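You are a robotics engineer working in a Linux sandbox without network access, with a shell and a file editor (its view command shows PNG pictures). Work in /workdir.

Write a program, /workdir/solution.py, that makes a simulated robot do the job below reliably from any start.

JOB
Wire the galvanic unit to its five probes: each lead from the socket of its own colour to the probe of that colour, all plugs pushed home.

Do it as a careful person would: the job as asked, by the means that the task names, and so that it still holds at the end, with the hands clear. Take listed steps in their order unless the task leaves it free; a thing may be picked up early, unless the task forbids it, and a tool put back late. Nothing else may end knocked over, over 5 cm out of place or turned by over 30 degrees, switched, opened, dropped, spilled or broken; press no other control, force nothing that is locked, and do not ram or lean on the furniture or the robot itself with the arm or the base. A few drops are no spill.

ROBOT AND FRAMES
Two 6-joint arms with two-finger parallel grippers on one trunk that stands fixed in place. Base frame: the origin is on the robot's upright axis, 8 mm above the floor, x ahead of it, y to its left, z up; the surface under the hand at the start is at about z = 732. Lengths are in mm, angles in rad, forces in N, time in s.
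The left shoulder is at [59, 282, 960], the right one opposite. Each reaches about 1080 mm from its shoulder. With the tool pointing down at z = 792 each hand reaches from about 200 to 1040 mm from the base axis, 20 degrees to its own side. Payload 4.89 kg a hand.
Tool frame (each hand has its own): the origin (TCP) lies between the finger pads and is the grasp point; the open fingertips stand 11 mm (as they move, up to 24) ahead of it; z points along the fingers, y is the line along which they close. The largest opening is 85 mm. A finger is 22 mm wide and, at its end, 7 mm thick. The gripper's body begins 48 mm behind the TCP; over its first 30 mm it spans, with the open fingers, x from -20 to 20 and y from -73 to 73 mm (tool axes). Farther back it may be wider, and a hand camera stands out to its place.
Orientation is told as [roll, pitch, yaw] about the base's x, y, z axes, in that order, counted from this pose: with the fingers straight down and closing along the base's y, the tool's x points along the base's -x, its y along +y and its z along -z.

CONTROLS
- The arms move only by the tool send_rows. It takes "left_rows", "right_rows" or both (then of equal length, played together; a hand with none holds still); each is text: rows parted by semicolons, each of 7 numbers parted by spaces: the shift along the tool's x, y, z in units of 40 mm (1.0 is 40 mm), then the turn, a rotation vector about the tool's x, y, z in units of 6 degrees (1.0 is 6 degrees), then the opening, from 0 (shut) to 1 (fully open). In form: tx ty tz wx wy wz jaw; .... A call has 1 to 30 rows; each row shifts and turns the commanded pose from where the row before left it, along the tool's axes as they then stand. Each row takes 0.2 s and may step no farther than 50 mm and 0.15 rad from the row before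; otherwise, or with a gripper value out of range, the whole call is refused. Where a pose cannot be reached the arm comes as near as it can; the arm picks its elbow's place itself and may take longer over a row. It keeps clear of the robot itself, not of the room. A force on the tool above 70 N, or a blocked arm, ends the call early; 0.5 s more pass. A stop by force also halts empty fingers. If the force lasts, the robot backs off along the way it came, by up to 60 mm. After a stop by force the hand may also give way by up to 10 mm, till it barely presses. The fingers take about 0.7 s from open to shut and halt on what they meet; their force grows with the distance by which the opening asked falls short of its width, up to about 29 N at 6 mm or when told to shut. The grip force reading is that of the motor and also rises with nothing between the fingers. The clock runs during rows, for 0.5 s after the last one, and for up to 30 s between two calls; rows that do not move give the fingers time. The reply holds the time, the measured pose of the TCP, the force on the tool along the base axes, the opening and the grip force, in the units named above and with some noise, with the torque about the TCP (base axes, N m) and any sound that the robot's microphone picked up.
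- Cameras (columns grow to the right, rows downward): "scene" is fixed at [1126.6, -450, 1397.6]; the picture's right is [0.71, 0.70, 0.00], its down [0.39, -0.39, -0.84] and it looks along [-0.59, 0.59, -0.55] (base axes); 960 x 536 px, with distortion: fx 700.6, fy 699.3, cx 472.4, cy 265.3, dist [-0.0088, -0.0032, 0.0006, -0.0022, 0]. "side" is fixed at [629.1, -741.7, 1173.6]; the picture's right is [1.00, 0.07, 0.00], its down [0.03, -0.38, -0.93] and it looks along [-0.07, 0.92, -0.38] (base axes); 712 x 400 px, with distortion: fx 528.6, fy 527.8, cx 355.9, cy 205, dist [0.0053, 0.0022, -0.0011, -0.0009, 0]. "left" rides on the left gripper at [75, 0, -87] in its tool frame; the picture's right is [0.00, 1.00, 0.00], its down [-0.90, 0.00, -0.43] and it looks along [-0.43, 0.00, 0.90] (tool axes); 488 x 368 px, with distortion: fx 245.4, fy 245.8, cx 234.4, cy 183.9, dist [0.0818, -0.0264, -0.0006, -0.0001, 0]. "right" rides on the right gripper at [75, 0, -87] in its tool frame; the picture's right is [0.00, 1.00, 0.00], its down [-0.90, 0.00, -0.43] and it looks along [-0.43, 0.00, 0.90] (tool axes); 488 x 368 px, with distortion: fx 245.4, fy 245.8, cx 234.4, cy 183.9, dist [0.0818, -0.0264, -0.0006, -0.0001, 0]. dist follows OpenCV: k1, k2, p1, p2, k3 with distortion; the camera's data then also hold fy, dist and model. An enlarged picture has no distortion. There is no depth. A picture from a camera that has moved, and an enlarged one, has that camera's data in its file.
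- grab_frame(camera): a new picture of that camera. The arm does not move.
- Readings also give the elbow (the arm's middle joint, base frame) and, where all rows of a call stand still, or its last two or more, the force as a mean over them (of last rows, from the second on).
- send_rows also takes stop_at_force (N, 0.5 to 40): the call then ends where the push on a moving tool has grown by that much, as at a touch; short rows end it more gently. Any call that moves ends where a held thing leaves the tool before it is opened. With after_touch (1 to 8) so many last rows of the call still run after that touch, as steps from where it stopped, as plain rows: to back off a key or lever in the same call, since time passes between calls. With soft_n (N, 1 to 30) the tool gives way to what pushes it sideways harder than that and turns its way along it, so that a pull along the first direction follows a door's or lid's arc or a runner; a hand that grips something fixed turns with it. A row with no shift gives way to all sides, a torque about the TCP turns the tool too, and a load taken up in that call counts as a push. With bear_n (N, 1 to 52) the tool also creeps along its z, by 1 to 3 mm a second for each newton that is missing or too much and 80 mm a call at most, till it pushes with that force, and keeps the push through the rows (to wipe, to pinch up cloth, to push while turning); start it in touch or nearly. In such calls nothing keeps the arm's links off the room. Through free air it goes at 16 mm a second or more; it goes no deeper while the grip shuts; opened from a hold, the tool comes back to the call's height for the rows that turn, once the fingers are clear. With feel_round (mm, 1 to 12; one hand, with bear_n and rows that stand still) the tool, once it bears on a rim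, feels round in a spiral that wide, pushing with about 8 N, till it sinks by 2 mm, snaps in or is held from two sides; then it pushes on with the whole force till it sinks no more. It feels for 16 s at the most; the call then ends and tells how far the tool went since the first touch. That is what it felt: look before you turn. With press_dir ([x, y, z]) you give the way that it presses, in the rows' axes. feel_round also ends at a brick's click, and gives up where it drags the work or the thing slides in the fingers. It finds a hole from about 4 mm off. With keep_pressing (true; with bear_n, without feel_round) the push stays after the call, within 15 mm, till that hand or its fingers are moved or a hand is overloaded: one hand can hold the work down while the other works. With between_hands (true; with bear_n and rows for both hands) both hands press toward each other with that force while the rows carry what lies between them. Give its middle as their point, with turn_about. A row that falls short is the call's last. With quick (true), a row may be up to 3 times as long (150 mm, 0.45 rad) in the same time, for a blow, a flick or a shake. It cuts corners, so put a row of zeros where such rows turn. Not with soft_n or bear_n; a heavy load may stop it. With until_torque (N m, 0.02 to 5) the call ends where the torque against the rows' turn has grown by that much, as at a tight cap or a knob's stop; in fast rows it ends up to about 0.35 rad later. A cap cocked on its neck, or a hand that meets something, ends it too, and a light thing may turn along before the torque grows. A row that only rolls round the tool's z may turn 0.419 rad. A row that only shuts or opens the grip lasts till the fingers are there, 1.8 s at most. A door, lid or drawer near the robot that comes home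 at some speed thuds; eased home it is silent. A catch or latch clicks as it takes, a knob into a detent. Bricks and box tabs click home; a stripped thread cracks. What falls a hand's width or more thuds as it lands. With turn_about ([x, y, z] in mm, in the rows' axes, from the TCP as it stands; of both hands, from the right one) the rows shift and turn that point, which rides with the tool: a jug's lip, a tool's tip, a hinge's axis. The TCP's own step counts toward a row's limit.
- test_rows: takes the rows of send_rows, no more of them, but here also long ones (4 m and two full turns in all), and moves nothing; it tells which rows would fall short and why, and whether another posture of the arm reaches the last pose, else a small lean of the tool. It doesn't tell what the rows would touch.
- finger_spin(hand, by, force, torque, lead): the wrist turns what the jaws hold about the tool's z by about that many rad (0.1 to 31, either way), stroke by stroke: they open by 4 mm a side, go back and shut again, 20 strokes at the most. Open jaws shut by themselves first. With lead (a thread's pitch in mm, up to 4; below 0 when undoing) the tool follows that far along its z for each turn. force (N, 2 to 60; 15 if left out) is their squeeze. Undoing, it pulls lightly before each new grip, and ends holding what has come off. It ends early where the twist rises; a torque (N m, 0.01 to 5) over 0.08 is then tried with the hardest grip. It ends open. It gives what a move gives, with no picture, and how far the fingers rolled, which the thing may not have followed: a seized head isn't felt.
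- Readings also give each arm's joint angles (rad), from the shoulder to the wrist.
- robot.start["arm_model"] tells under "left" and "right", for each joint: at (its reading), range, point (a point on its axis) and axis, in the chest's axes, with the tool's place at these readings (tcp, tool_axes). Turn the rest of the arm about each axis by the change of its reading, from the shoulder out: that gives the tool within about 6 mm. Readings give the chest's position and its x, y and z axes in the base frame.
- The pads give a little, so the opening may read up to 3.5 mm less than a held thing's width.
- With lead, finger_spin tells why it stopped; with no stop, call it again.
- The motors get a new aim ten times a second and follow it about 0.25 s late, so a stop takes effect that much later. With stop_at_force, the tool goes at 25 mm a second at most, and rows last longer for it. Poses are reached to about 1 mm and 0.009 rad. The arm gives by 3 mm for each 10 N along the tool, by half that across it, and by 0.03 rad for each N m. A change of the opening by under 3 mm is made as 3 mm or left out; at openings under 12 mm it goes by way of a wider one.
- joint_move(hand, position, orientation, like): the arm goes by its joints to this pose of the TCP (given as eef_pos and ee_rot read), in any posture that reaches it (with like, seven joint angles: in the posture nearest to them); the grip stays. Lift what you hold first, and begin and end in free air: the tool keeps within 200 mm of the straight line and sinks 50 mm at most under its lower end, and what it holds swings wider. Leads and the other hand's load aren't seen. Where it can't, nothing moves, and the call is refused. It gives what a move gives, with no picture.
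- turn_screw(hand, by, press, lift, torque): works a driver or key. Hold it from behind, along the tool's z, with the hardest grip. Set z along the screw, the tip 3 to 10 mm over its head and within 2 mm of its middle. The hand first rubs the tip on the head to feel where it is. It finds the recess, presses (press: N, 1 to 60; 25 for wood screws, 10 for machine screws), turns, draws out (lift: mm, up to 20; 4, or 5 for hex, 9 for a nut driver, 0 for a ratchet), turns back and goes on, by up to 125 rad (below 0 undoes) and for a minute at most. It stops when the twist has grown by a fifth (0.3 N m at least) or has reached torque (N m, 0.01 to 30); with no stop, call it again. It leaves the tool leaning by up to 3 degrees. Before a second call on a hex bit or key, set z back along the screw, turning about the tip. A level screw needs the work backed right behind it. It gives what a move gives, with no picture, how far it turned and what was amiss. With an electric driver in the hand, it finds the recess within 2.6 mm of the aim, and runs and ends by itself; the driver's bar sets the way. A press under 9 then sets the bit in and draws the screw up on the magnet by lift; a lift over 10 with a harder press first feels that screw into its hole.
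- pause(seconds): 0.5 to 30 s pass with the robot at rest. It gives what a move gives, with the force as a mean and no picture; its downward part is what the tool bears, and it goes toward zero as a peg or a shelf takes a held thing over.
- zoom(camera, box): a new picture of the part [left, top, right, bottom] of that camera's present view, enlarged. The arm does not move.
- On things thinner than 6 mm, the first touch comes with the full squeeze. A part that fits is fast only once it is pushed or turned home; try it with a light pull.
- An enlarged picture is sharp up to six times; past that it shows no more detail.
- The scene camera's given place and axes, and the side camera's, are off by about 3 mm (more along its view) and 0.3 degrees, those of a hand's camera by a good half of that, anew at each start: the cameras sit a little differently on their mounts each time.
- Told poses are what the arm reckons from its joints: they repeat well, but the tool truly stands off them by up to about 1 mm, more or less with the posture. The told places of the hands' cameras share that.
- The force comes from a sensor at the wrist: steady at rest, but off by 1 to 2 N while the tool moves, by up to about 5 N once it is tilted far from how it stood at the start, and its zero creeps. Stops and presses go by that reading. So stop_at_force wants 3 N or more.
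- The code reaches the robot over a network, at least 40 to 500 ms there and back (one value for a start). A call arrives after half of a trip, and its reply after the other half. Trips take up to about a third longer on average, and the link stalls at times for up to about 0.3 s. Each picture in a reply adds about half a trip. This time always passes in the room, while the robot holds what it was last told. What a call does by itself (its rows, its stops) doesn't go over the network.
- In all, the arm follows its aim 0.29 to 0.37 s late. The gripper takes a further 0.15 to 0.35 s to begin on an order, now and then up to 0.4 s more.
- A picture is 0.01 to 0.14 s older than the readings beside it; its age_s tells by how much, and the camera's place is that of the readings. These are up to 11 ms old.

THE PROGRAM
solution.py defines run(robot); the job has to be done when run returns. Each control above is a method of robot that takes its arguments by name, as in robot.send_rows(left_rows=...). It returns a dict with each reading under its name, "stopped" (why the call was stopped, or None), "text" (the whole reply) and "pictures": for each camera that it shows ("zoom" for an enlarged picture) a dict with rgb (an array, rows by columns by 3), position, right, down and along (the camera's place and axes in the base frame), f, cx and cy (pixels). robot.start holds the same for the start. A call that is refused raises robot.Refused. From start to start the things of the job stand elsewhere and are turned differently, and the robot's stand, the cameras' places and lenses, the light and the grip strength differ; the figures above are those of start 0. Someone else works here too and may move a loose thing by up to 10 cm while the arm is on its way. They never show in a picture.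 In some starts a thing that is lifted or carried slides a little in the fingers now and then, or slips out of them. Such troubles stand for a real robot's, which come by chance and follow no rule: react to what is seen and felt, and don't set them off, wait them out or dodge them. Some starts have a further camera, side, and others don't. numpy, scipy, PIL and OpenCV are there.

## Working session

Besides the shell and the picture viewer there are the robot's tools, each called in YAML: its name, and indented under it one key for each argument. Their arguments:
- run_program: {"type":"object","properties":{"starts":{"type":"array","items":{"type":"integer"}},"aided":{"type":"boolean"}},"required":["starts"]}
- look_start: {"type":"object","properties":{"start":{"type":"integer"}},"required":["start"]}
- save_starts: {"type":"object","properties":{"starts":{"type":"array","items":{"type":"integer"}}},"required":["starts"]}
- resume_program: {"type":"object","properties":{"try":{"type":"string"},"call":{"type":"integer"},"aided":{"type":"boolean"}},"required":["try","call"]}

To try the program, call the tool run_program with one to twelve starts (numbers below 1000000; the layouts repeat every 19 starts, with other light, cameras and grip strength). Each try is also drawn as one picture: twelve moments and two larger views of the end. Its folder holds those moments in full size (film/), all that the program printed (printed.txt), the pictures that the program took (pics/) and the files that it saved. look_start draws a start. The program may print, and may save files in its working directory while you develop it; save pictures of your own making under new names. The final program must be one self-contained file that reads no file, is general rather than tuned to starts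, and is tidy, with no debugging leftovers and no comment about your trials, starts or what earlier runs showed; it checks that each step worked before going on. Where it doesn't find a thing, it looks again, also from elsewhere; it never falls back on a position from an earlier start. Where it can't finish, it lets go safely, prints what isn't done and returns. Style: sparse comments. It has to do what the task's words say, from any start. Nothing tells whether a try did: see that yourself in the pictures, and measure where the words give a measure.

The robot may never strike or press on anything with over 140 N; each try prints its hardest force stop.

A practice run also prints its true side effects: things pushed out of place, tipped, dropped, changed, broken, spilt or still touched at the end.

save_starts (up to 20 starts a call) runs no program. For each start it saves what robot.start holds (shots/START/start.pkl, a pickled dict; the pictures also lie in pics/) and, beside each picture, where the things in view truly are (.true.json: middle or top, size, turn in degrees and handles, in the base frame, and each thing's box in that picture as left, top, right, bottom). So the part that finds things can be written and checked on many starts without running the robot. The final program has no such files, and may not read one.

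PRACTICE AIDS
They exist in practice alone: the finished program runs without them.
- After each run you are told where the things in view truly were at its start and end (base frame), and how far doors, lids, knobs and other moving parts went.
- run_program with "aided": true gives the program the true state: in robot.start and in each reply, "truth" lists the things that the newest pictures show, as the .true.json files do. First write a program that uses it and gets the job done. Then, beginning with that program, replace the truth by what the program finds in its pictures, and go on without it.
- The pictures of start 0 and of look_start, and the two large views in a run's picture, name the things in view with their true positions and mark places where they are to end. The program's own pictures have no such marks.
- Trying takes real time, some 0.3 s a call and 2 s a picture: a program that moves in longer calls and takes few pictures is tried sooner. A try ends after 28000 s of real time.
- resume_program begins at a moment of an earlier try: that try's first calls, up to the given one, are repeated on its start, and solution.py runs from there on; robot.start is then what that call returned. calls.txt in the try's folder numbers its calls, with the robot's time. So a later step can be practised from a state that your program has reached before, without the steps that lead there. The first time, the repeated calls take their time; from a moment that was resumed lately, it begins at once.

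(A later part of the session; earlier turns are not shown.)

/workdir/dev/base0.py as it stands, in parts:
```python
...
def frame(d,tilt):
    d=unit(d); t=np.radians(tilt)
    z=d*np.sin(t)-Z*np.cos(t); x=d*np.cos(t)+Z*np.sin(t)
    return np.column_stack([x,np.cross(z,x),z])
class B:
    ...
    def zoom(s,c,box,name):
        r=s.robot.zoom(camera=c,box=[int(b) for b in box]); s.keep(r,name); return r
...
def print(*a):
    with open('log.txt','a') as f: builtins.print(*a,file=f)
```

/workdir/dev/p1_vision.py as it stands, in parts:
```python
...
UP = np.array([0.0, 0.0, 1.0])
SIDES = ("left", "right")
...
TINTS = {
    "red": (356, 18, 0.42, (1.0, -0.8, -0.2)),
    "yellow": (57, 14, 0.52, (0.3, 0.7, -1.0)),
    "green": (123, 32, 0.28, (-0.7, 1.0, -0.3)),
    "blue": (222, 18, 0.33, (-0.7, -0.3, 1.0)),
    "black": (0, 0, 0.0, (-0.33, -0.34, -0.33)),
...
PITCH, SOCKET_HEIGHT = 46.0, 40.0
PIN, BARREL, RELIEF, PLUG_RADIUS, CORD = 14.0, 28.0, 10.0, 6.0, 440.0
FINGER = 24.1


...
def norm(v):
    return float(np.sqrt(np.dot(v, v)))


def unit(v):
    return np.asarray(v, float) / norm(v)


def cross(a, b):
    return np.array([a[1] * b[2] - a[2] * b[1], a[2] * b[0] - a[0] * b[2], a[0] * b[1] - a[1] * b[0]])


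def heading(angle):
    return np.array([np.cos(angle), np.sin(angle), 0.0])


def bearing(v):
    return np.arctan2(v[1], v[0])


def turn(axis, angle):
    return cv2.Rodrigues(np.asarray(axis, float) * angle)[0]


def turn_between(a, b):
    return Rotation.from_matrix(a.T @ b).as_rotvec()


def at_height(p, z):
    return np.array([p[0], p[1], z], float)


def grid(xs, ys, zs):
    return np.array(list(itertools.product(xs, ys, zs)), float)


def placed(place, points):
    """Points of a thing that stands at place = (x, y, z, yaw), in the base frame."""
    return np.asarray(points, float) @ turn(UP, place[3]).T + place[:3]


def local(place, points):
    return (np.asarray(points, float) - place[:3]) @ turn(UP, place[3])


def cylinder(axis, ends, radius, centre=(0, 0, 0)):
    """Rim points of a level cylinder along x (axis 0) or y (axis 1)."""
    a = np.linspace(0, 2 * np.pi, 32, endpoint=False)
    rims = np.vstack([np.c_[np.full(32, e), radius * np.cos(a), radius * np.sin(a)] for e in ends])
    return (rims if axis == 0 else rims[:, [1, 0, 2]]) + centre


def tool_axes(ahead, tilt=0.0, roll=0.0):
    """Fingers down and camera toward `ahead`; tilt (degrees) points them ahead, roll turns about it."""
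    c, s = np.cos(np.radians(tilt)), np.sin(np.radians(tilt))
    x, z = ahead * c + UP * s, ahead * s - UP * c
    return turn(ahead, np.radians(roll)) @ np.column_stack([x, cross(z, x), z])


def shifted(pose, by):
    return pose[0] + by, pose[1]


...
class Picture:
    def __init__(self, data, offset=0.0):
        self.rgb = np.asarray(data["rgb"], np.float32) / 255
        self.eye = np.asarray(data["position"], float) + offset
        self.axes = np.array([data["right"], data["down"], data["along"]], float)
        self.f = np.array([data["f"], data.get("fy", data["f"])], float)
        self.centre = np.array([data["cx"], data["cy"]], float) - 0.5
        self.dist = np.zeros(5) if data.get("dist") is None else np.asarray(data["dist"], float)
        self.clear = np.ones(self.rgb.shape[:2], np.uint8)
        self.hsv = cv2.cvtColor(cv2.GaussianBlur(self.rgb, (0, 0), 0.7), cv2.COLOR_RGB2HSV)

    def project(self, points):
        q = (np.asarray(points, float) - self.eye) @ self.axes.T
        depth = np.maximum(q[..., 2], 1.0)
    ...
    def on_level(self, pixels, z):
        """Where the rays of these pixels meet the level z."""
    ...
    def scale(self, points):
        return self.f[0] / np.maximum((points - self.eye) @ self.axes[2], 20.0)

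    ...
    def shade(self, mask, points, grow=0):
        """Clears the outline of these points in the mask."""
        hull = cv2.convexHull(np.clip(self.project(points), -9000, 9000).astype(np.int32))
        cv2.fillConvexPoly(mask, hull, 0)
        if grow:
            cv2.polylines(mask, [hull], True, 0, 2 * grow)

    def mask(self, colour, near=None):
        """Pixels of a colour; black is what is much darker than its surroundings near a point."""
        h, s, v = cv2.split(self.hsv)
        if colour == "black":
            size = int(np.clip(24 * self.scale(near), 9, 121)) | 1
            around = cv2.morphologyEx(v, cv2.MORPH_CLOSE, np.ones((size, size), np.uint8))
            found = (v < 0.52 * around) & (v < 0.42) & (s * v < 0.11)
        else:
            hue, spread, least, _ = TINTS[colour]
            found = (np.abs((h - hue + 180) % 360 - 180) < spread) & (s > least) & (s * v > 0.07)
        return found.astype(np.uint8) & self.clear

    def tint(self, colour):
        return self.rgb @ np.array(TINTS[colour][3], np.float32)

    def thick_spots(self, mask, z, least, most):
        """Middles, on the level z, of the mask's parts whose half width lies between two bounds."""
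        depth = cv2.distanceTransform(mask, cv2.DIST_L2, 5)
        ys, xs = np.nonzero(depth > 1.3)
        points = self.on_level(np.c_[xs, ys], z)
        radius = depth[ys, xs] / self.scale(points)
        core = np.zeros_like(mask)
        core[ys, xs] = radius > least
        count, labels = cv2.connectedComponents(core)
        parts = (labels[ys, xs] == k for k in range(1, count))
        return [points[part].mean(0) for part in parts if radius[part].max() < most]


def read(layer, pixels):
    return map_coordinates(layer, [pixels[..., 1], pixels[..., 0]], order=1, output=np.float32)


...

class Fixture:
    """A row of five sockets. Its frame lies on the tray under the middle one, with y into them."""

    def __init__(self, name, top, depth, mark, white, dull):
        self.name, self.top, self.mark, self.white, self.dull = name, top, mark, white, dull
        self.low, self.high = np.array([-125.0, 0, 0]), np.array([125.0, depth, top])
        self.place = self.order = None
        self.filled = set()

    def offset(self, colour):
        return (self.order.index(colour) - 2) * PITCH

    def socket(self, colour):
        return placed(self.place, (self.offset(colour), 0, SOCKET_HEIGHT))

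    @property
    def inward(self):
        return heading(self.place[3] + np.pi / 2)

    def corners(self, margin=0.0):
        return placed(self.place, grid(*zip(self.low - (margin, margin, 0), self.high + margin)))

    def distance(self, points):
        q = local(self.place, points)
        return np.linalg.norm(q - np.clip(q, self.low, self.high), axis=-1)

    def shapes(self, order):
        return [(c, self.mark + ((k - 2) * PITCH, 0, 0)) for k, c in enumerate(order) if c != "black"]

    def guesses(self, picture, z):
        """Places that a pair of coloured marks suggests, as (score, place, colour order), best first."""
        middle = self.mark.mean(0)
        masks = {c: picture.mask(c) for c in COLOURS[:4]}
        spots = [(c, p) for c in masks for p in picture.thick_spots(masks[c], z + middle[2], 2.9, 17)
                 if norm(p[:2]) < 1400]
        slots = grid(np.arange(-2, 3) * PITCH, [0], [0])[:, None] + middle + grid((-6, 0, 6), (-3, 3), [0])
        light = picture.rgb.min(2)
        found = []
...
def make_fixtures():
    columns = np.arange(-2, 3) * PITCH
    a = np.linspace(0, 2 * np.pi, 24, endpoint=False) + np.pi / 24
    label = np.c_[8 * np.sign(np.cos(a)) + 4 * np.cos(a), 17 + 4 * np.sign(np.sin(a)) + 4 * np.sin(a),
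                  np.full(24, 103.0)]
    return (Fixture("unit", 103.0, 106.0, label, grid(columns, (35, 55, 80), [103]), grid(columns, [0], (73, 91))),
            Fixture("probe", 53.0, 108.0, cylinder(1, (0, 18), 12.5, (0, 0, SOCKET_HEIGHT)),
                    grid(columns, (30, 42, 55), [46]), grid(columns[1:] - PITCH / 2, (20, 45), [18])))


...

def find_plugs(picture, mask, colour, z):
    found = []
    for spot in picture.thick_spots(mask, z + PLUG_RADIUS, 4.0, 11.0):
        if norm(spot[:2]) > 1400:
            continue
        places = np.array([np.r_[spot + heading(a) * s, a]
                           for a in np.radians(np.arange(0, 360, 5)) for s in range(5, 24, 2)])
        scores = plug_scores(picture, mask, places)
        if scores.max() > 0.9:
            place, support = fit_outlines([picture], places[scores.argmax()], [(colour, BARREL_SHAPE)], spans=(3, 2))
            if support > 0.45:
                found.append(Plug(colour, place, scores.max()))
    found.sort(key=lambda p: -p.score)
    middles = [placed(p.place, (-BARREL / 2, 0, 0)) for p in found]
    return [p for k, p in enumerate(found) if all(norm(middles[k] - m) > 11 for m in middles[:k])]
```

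View /tmp/m.png

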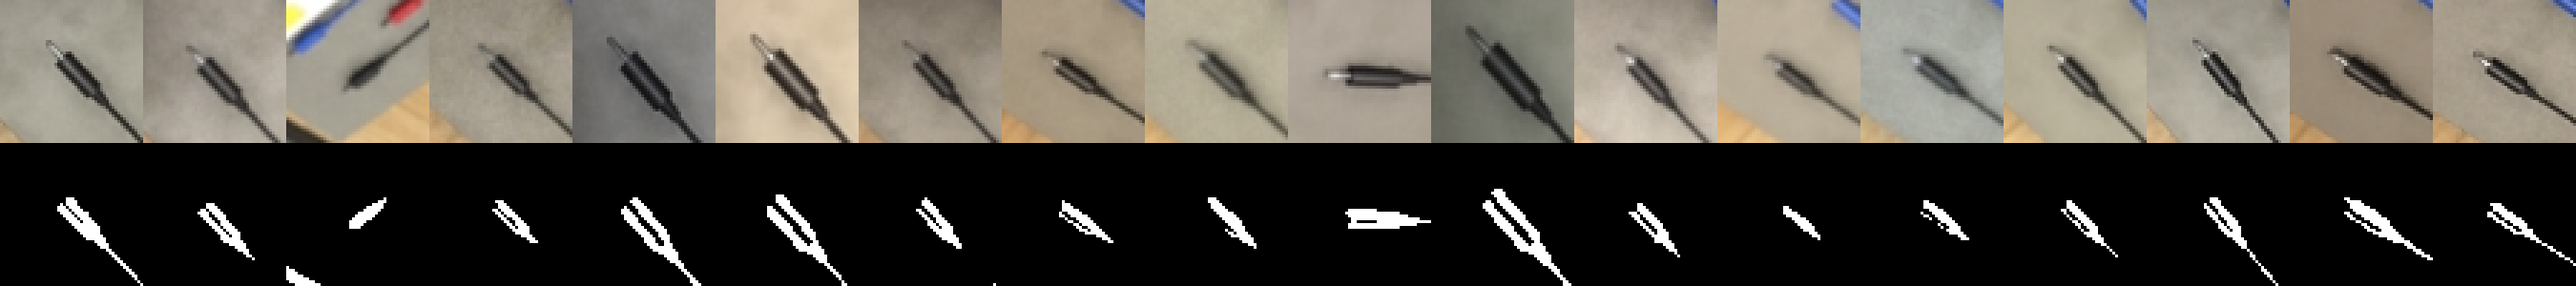

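```bash
cd /workdir && python3 - <<'EOF'
s=open('dev/p1_vision.py').read()
s=s.replace('''    def __init__(self, data, offset=0.0):
        self.rgb''','''    """A camera's picture of the surroundings of a point."""

    def __init__(self, data, focus, offset=0.0):
        self.rgb''')
s=s.replace('''cv2.COLOR_RGB2HSV)

    def project''','''cv2.COLOR_RGB2HSV)
        self.focus = focus

    def project''')
a=s.index('    def mask(self, colour, near=None):'); b=s.index('    def tint(')
s=s[:a]+'''    def brush(self, width):
        size = int(np.clip(width * self.scale(self.focus), 2, 121)) | 1
        return np.ones((size, size), np.uint8)

    def mask(self, colour):
        """Pixels of a colour, glints included; black is what is much darker than its surroundings."""
        h, s, v = cv2.split(self.hsv)
        if colour == "black":
            around = cv2.morphologyEx(v, cv2.MORPH_CLOSE, self.brush(26))
            found = (v < 0.6 * around) & (v < 0.45) & (s * v < 0.11) & (s < 0.45)
        else:
            hue, spread, least, _ = TINTS[colour]
            found = (np.abs((h - hue + 180) % 360 - 180) < spread) & (s > least) & (s * v > 0.07)
        return cv2.morphologyEx(found.astype(np.uint8), cv2.MORPH_CLOSE, self.brush(4)) & self.clear

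'''+s[b:]
s=s.replace('''    def thick_spots(self, mask, z, least, most):''','''    def spots(self, mask, z):
        ys, xs = np.nonzero(mask)
        return self.on_level(np.c_[xs, ys], z)

    def thick_spots(self, mask, z, least, most):''')
a=s.index('class Fixture:'); b=s.index('    def guesses(')
s=s[:a]+'''class Fixture:
    """A row of five sockets. Its frame lies on the tray under the middle one, with y into them."""

    def __init__(self, name, top, depth, mark, white, dull, rests):
        self.name, self.top, self.depth = name, top, depth
        self.mark, self.white, self.dull, self.rests = mark, white, dull, rests
        self.place = self.order = None
        self.filled = set()

    def offset(self, colour):
        return (self.order.index(colour) - 2) * PITCH

    def socket(self, colour, out=0.0):
        return placed(self.place, (self.offset(colour), -out, SOCKET_HEIGHT))

    @property
    def inward(self):
        return heading(self.place[3] + np.pi / 2)

    def boxes(self):
        """Lowest and highest corners of the body and of the plugs in it."""
        plugs = [((x - 7, -BARREL - RELIEF, SOCKET_HEIGHT - 7), (x + 7, 0, SOCKET_HEIGHT + 7))
                 for x in map(self.offset, self.filled)]
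        return np.array([((-125, 0, 0), (125, self.depth, self.top))] + plugs, float)

    def shapes(self, order):
        return [(c, self.mark + ((k - 2) * PITCH, 0, 0)) for k, c in enumerate(order)]

'''+s[b:]
s=s.replace('''    return (Fixture("unit", 103.0, 106.0, label, grid(columns, (35, 55, 80), [103]), grid(columns, [0], (73, 91))),
            Fixture("probe", 53.0, 108.0, cylinder(1, (0, 18), 12.5, (0, 0, SOCKET_HEIGHT)),
                    grid(columns, (30, 42, 55), [46]), grid(columns[1:] - PITCH / 2, (20, 45), [18])))
''','''    box = Fixture("unit", 103.0, 106.0, label, white=grid(columns, (35, 55, 80), [103]),
                  dull=grid(columns, [0], (73, 91)), rests=grid(columns, (50, 75), [103]))
    holder = Fixture("probe", 53.0, 108.0, cylinder(1, (0, 18), 12.5, (0, 0, SOCKET_HEIGHT)),
                     white=grid(columns, (30, 42, 55), [46]), dull=grid(columns[1:] - PITCH / 2, (20, 45), [18]),
                     rests=grid(columns, [48], [52]))
    return box, holder
''')
s=s.replace("def find_plugs(picture, mask, colour, z):\n    found = []\n","def find_plugs(picture, colour, z):\n    mask, found = picture.mask(colour), []\n")
open('dev/p1_vision.py','w').write(s)
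EOF
cat > dev/p2_motion.py <<'EOF'


# ------------------------------------------------------------------ motion

WRIST, UPPER_ARM, FOREARM = 242.1, 425.0, 392.0
FINGER_SPHERES = 12


class Setback(Exception):
    """A step didn't work out."""


def hand_spheres(opening):
    """Spheres (x, y, z, radius) in the tool frame that cover fingers, knuckles, wrist and camera."""
    half = opening / 2
    links = ((half + 9, -24), (0.8 * half + 23, -39), (0.6 * half + 36, -53), (0.35 * half + 49, -66))
    return np.array([(x, s * (half + 5), z, 7.5) for x in (-4, 4) for s in (-1, 1) for z in (16, 6, -5)]
                    + [(x, s * y, z, 12) for x in (-6, 6) for s in (-1, 1) for y, z in links]
                    + [(0, 0, z, 41) for z in (-112, -145, -180, -215)] + [(0, 0, -258, 47), (0, 0, -68, 22)]
                    + [(80, 0, -98, 23), (52, 0, -115, 16), (-38, 0, -100, 24)], float)


def hand_hulls(opening):
    """Convex parts of the gripper that its own camera sees, in the tool frame."""
    half = opening / 2
    tip = FINGER + 2 - (half - 5) ** 2 / 107
    finger = grid((-12, 13), (half - 1.5, half + 14), (tip - 45, tip))
    link = np.vstack([grid((-19, 21), (half - 2, half + 25), [tip - 42]), grid((-19, 21), (8, 76), [-66])])
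    return [finger, link, finger * (1, -1, 1), link * (1, -1, 1), grid((-38, 22), (-45, 45), (-75, -56))]


def gap(a, b):
    return (cdist(a[:, :3], b[:, :3]) - a[:, 3:] - b[:, 3]).min()


def box_distance(points, boxes):
    return np.linalg.norm(points - np.clip(points, boxes[:, :1], boxes[:, 1:]), axis=-1).min(0)


def eased(count):
    """Shares of a way for this many rows, slower at both ends."""
    k = np.arange(1, count + 1)
    speed = np.minimum(np.minimum(k, k[::-1]), 2.5)
    return np.cumsum(speed) / speed.sum()


class Arm:
    """One arm's geometry, and the pose and opening that it was last told."""

    def __init__(self, side, reading):
        self.side, self.sign = side, 1 if side == "left" else -1
        self.base = np.asarray(reading["chest position"], float) + (60, 420 * self.sign, 0)
        self.note(reading)
        self.aim, self.opening = self.pose, self.width
        self.lens_errors = []

    def note(self, reading):
        key = self.side + "_"
        axes = Rotation.from_euler("xyz", reading[key + "ee_rot"]).as_matrix() @ np.diag([-1.0, 1, -1])
        self.pose = np.asarray(reading[key + "eef_pos"], float), axes
        self.width = reading[key + "opening"]
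        self.force = np.asarray(reading.get(key + "mean force", reading[key + "ft_force"]), float)

    def plane(self, position, z):
        """Outward direction of the arm's plane, and the axis that leads into the wrist."""
        wrist = position - WRIST * z - self.base
        out = heading(bearing(wrist) + self.sign * np.arcsin(134 / max(norm(wrist[:2]), 134)))
        return out, unit(cross(z, cross(UP, out)))

    def twist(self, pose):
        """Angle of the last joint."""
        link = self.plane(pose[0], pose[1][:, 2])[1]
        return np.arctan2(link @ pose[1][:, 1], -link @ pose[1][:, 0])

    def posed(self, position, z, twist):
        x = turn(z, twist) @ -self.plane(position, z)[1]
        return position, np.column_stack([x, cross(z, x), z])

    def posture(self, pose):
        """The plane's direction, the elbow and forearm's end in it, and the room left to the limits."""
        z = pose[1][:, 2]
        out, link = self.plane(pose[0], z)
        wrist = pose[0] - WRIST * z - self.base
        r, h = (wrist - 100 * link) @ out, wrist[2] - 100 * link[2]
        bend = np.arccos(np.clip((r * r + h * h - UPPER_ARM ** 2 - FOREARM ** 2) / (2 * UPPER_ARM * FOREARM), -1, 1))
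        lean = np.arctan2(r, h) - np.arctan2(FOREARM * np.sin(bend), UPPER_ARM + FOREARM * np.cos(bend))
        nod = np.arctan2(link[2], link @ out) + lean + bend
        angles = (lean + 0.7, 2.75 - bend, nod + 0.2, 4.0 - nod, 3.04 - abs(self.twist(pose)),
                  np.arccos(abs(z @ cross(UP, out))) - 0.4)
        spare = min(UPPER_ARM + FOREARM - 1 - np.hypot(r, h), norm(wrist[:2]) - 270, 100 * min(angles))
        return out, UPPER_ARM * (out * np.sin(lean) + UP * np.cos(lean)), r * out + h * UP, spare

    def reach(self, pose):
        return self.posture(pose)[3]

    def spheres(self, pose, opening):
        out, elbow, end, _ = self.posture(pose)
        inner = -self.sign * cross(UP, out)
        wrist = pose[0] - WRIST * pose[1][:, 2] - self.base
        limbs = ((wrist, end + 134 * inner, 47, 3), (end + 134 * inner, end, 47, 4), (end, elbow, 48, 9),
                 (elbow, elbow + 150 * inner, 68, 3), (elbow + 138 * inner, 138 * inner, 65, 7))
        hand = hand_spheres(opening)
        hand[:, :3] = hand[:, :3] @ pose[1].T + pose[0]
        return np.vstack([hand] + [np.linspace([*(self.base + a), radius], [*(self.base + b), radius], count)
                                   for a, b, radius, count in limbs])

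    def blend(self, a, b, share):
        """A pose between two others, by the way that keeps the last joint within its range."""
        z = unit(a[1][:, 2] * (1 - share) + b[1][:, 2] * share)
        return self.posed(a[0] + (b[0] - a[0]) * share, z, self.twist(a) * (1 - share) + self.twist(b) * share)

    def between(self, a, b, stride):
        count = 1 + int(max(norm(b[0] - a[0]) / stride, norm(turn_between(a[1], b[1])) / 0.145))
        while True:
            path = [self.blend(a, b, share) for share in eased(count)]
            if all(norm(q[0] - p[0]) <= stride and norm(turn_between(p[1], q[1])) <= 0.145
                   for p, q in zip([a] + path, path)) or count > 90:
                return path
            count += 1 + count // 12


def row_text(start, path, opening):
    rows = ([*(a[1].T @ (b[0] - a[0]) / 40), *(turn_between(a[1], b[1]) / np.radians(6)), min(opening / 85, 1)]
            for a, b in zip([start] + path, path))
    return "; ".join(" ".join(f"{value:.5f}" for value in row) for row in rows)


class Bench:
    """The two arms and what they have to keep clear of."""

    def __init__(self, robot):
        self.robot = robot
        self.arms = [Arm(side, robot.start) for side in SIDES]
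        self.fixtures = make_fixtures()
        self.level = 750.0
        self.touches = []
        chest = robot.start["chest position"][2]
        self.stand = np.array([((-100, -556, 0), (170, 556, chest - 160)), ((-35, -35, 0), (35, 35, 2000))], float)

    def other(self, arm):
        return self.arms[arm is self.arms[0]]

    def known(self):
        return [f for f in self.fixtures if f.place is not None]

    def room(self, spheres):
        """Least distance of an arm's spheres from the stand, the fixtures and (fingers apart) the tray."""
        centres, radii = spheres[:, :3], spheres[:, 3]
        distances = [box_distance(local(f.place, centres), f.boxes()) for f in self.known()]
        distances.append(box_distance(centres, self.stand) - 15)
        return min((np.min(distances, axis=0) - radii).min(),
                   (centres[:, 2] - radii)[FINGER_SPHERES:].min() - self.level)

    def fits(self, arm, poses, opening, room, reach=6.0):
        return (all(arm.reach(p) >= reach for p in poses)
                and all(self.room(arm.spheres(p, opening)) >= room for p in poses))

    def send(self, arm, path, opening=None, **options):
        """Plays poses as rows and returns the last reply."""
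        if opening is not None:
            arm.opening = opening
        for first in range(0, len(path), 30):
            part = path[first:first + 30]
            reply = self.robot.send_rows(**{arm.side + "_rows": row_text(arm.aim, part, arm.opening)}, **options)
            for each in self.arms:
                each.note(reply)
            D.sent(self, arm, part, reply, options)  # dbg
            if reply["stopped"] or "out of reach" in reply["text"] or "bear_n" in options:
                arm.aim = arm.pose
                break
            arm.aim = part[-1]
        return reply

    def slide(self, arm, by, stride=20.0, rest=0, **options):
        """Moves the tool along a straight line."""
        start, count = arm.aim, int(norm(by) / stride) + 1
        path = [shifted(start, by * min(k / count, 1)) for k in range(1, count + rest + 1)]
        reply = self.send(arm, path, **options)
        if reply["stopped"] and norm(by) > 0:
            arm.aim = shifted(start, by * ((arm.pose[0] - start[0]) @ by) / (by @ by))
        return reply

    def grip(self, arm, opening):
        self.send(arm, [arm.aim], opening)

    def settle(self, arm):
        """In free air: brings the pose last told back in line with the reading."""
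        error, twist = arm.pose[0] - arm.aim[0], turn_between(arm.aim[1], arm.pose[1])
        gain = 1.0 if norm(error) > 3 or norm(twist) > 0.02 else 0.4
        arm.aim = arm.aim[0] + gain * error, arm.aim[1] @ turn(twist, gain)

    def detours(self, arm, start, goal):
        yield []
        for rise in (0, 50, 110, 190):
            z = max(start[0][2], goal[0][2]) + rise
            above = [(at_height(p, z), axes) for p, axes in (start, goal)]
            yield from ([above[0]], [above[1]], above)
        random = np.random.default_rng(0)
        for spread in np.linspace(40, 220, 150):
            yield [shifted(arm.blend(start, goal, share), spread * (random.normal(size=3) * 0.7 + 0.5 * UP))
                   for share in (random.uniform(0, 0.4), random.uniform(0.7, 1))]

    def route(self, arm, goal, opening, stride):
        other = self.other(arm)
        beside = other.spheres(other.pose, other.width)

        def clearance(pose, width):
            spheres = arm.spheres(pose, width)
            return min(self.room(spheres), gap(spheres, beside) - 12, pose[0][2] - self.level - 50)

        ends = [(pose[0], clearance(pose, max(opening, arm.width))) for pose in (arm.aim, goal)]

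        def free(pose):
            needed = min(25, *(room + 0.1 * norm(pose[0] - end) for end, room in ends)) - 4
            return arm.reach(pose) >= min(0, arm.reach(arm.aim)) and clearance(pose, max(opening, arm.width)) >= needed

        refusals = 0
        for vias in self.detours(arm, arm.aim, goal) if arm.reach(goal) >= 0 else ():
            if not all(map(free, vias)):
                continue
            stops = [arm.aim, *vias, goal]
            path = [pose for a, b in zip(stops, stops[1:]) for pose in arm.between(a, b, stride)]
            if all(map(free, path)):
                sparse = path[::-1][::len(path) // 30 + 1][::-1]
                verdict = self.robot.test_rows(**{arm.side + "_rows": row_text(arm.aim, sparse, opening)})
                if "fall short" not in verdict["text"]:
                    return path
                D.log("refused route", verdict["text"][:260])  # dbg
                refusals += 1
                if refusals == 4:
                    break
        return None

    def travel(self, arm, goal, opening=None, stride=45.0):
        """Takes the hand to a pose through free air; tells whether there was a way."""
        self.settle(arm)
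        opening = arm.opening if opening is None else opening
        path = self.route(arm, goal, opening, stride)
        if path is None:
            D.log("no route", arm.side, goal[0], arm.reach(goal))  # dbg
            return False
        reply = self.send(arm, path + [goal], opening)
        if reply["stopped"] or norm(arm.pose[0] - goal[0]) > 6:
            raise Setback(f"the {arm.side} hand was stopped on its way")
        return True

    def go(self, arm, goal, opening=None, stride=45.0):
        if not self.travel(arm, goal, opening, stride):
            raise Setback(f"the {arm.side} hand found no way")

    def rest_poses(self, arm):
        for angle, radius in itertools.product((0, 15, 30, 45, -15, 60, -30), (400, 330)):
            position = at_height(arm.base + radius * heading(np.radians(arm.sign * (angle - 15))), self.level + 330)
            yield arm.posed(position, -UP, np.clip(arm.twist(arm.aim), -2.0, 2.0))

    def make_way(self, arm, poses):
        """Moves the other arm off if it stands near the way to these poses."""
        other = self.other(arm)
        swept = np.vstack([arm.spheres(p, 60) for p in poses + [arm.blend(arm.aim, poses[0], 0.6)]])
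        if gap(swept, other.spheres(other.pose, other.width)) > 70:
            return
        rests = sorted(self.rest_poses(other), key=lambda p: -min(gap(swept, other.spheres(p, other.width)), 90))
        if not any(self.travel(other, pose) for pose in rests[:4]):
            self.go(arm, next(self.rest_poses(arm)))
            self.go(other, rests[0])

    def picture(self, arm, focus, reach=None, corrected=True):
        """A hand's picture with the arms masked out; with a reach, enlarged to that much round the focus."""
        offset = arm.pose[1] @ np.median(arm.lens_errors, axis=0) if corrected and arm.lens_errors else 0.0
        if reach is None:
            data = self.robot.grab_frame(camera=arm.side)["pictures"][arm.side]
        else:
            first = Arm(arm.side, self.robot.start).pose
            same = first[0] + first[1] @ arm.pose[1].T @ (focus - arm.pose[0])
            whole = Picture(self.robot.start["pictures"][arm.side], same)
            size = np.array(whole.clear.shape[::-1])
            half = size / size[1] * np.clip(reach * whole.scale(same), size[1] / 12, size[1] / 2)
            middle = np.clip(whole.project(same), half, size - half)
            box = [int(round(v)) for v in (*(middle - half), *(middle + half))]
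            data = self.robot.zoom(camera=arm.side, box=box)["pictures"]["zoom"]
        picture, other = Picture(data, focus, offset), self.other(arm)
        for hull in hand_hulls(arm.width):
            picture.shade(picture.clear, hull @ arm.pose[1].T + arm.pose[0])
        for *centre, radius in other.spheres(other.pose, other.width):
            if (centre - picture.eye) @ picture.axes[2] > radius + 10:
                picture.shade(picture.clear, centre + BALL * (radius + 3))
        return picture

    def hide_fixtures(self, picture):
        for fixture in self.known():
            for low, high in fixture.boxes():
                corners = placed(fixture.place, grid(*(np.linspace(a - 2, b + 2, 6) for a, b in zip(low, high))))
                ahead = (corners - picture.eye) @ picture.axes[2] > 10
                if ahead.any():
                    picture.shade(picture.clear, corners[ahead])

    def views(self, arm, target, ahead, distance):
        """Poses that show a point from above, the handiest first."""
        options = itertools.product(range(-180, 180, 15), (15, 30, 45), (1.0, 0.8))
        for yaw, tilt, share in sorted(options, key=lambda o: abs(o[0]) + 3 * o[1] - 100 * o[2]):
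            axes = tool_axes(turn(UP, np.radians(yaw)) @ ahead, tilt)
            pose = target - axes @ (LENS + share * distance * unit((-0.3, 0, 0.95))), axes
            if self.fits(arm, [pose], 85, room=35):
                yield pose

    def look(self, arms, target, ahead, distance=290.0):
        """A picture of a point from above, by the first of the arms that can take it."""
        for arm in arms:
            for pose in itertools.islice(self.views(arm, target, ahead, distance), 3):
                self.make_way(arm, [pose])
                if self.travel(arm, pose, 85):
                    return self.picture(arm, target)
        return None
EOF
python3 - <<'EOF'
s=open('/workdir/dev/p1_vision.py').read()
s=s.replace("FINGER = 24.1\n","FINGER, LENS = 24.1, np.array([75.0, 0.0, -87.0])\n")
open('/workdir/dev/p1_vision.py','w').write(s)
s=open('/workdir/dev/p2_motion.py').read()
s=s.replace("FINGER_SPHERES = 12\n","FINGER_SPHERES = 12\nBALL = np.array([unit(p) for p in grid(*[(-1, 0, 1)] * 3) if p.any()])\n")
open('/workdir/dev/p2_motion.py','w').write(s)
import pickle
d=pickle.load(open('/workdir/shots/3/start.pkl','rb')); print([k for k in d], d['chest position'])
EOF
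```

```text
['stopped', 'text', 'clock', 'left_eef_pos', 'left_ee_rot', 'left_ft_force', 'left_ft_torque', 'left_opening', 'left_gripper_force', 'left_joint angles', 'left_elbow', 'right_eef_pos', 'right_ee_rot', 'right_ft_force', 'right_ft_torque', 'right_opening', 'right_gripper_force', 'right_joint angles', 'right_elbow', 'chest position', 'chest axes', 'pictures', 'arm_model'] [-0.1, 0.0, 959.9]
```

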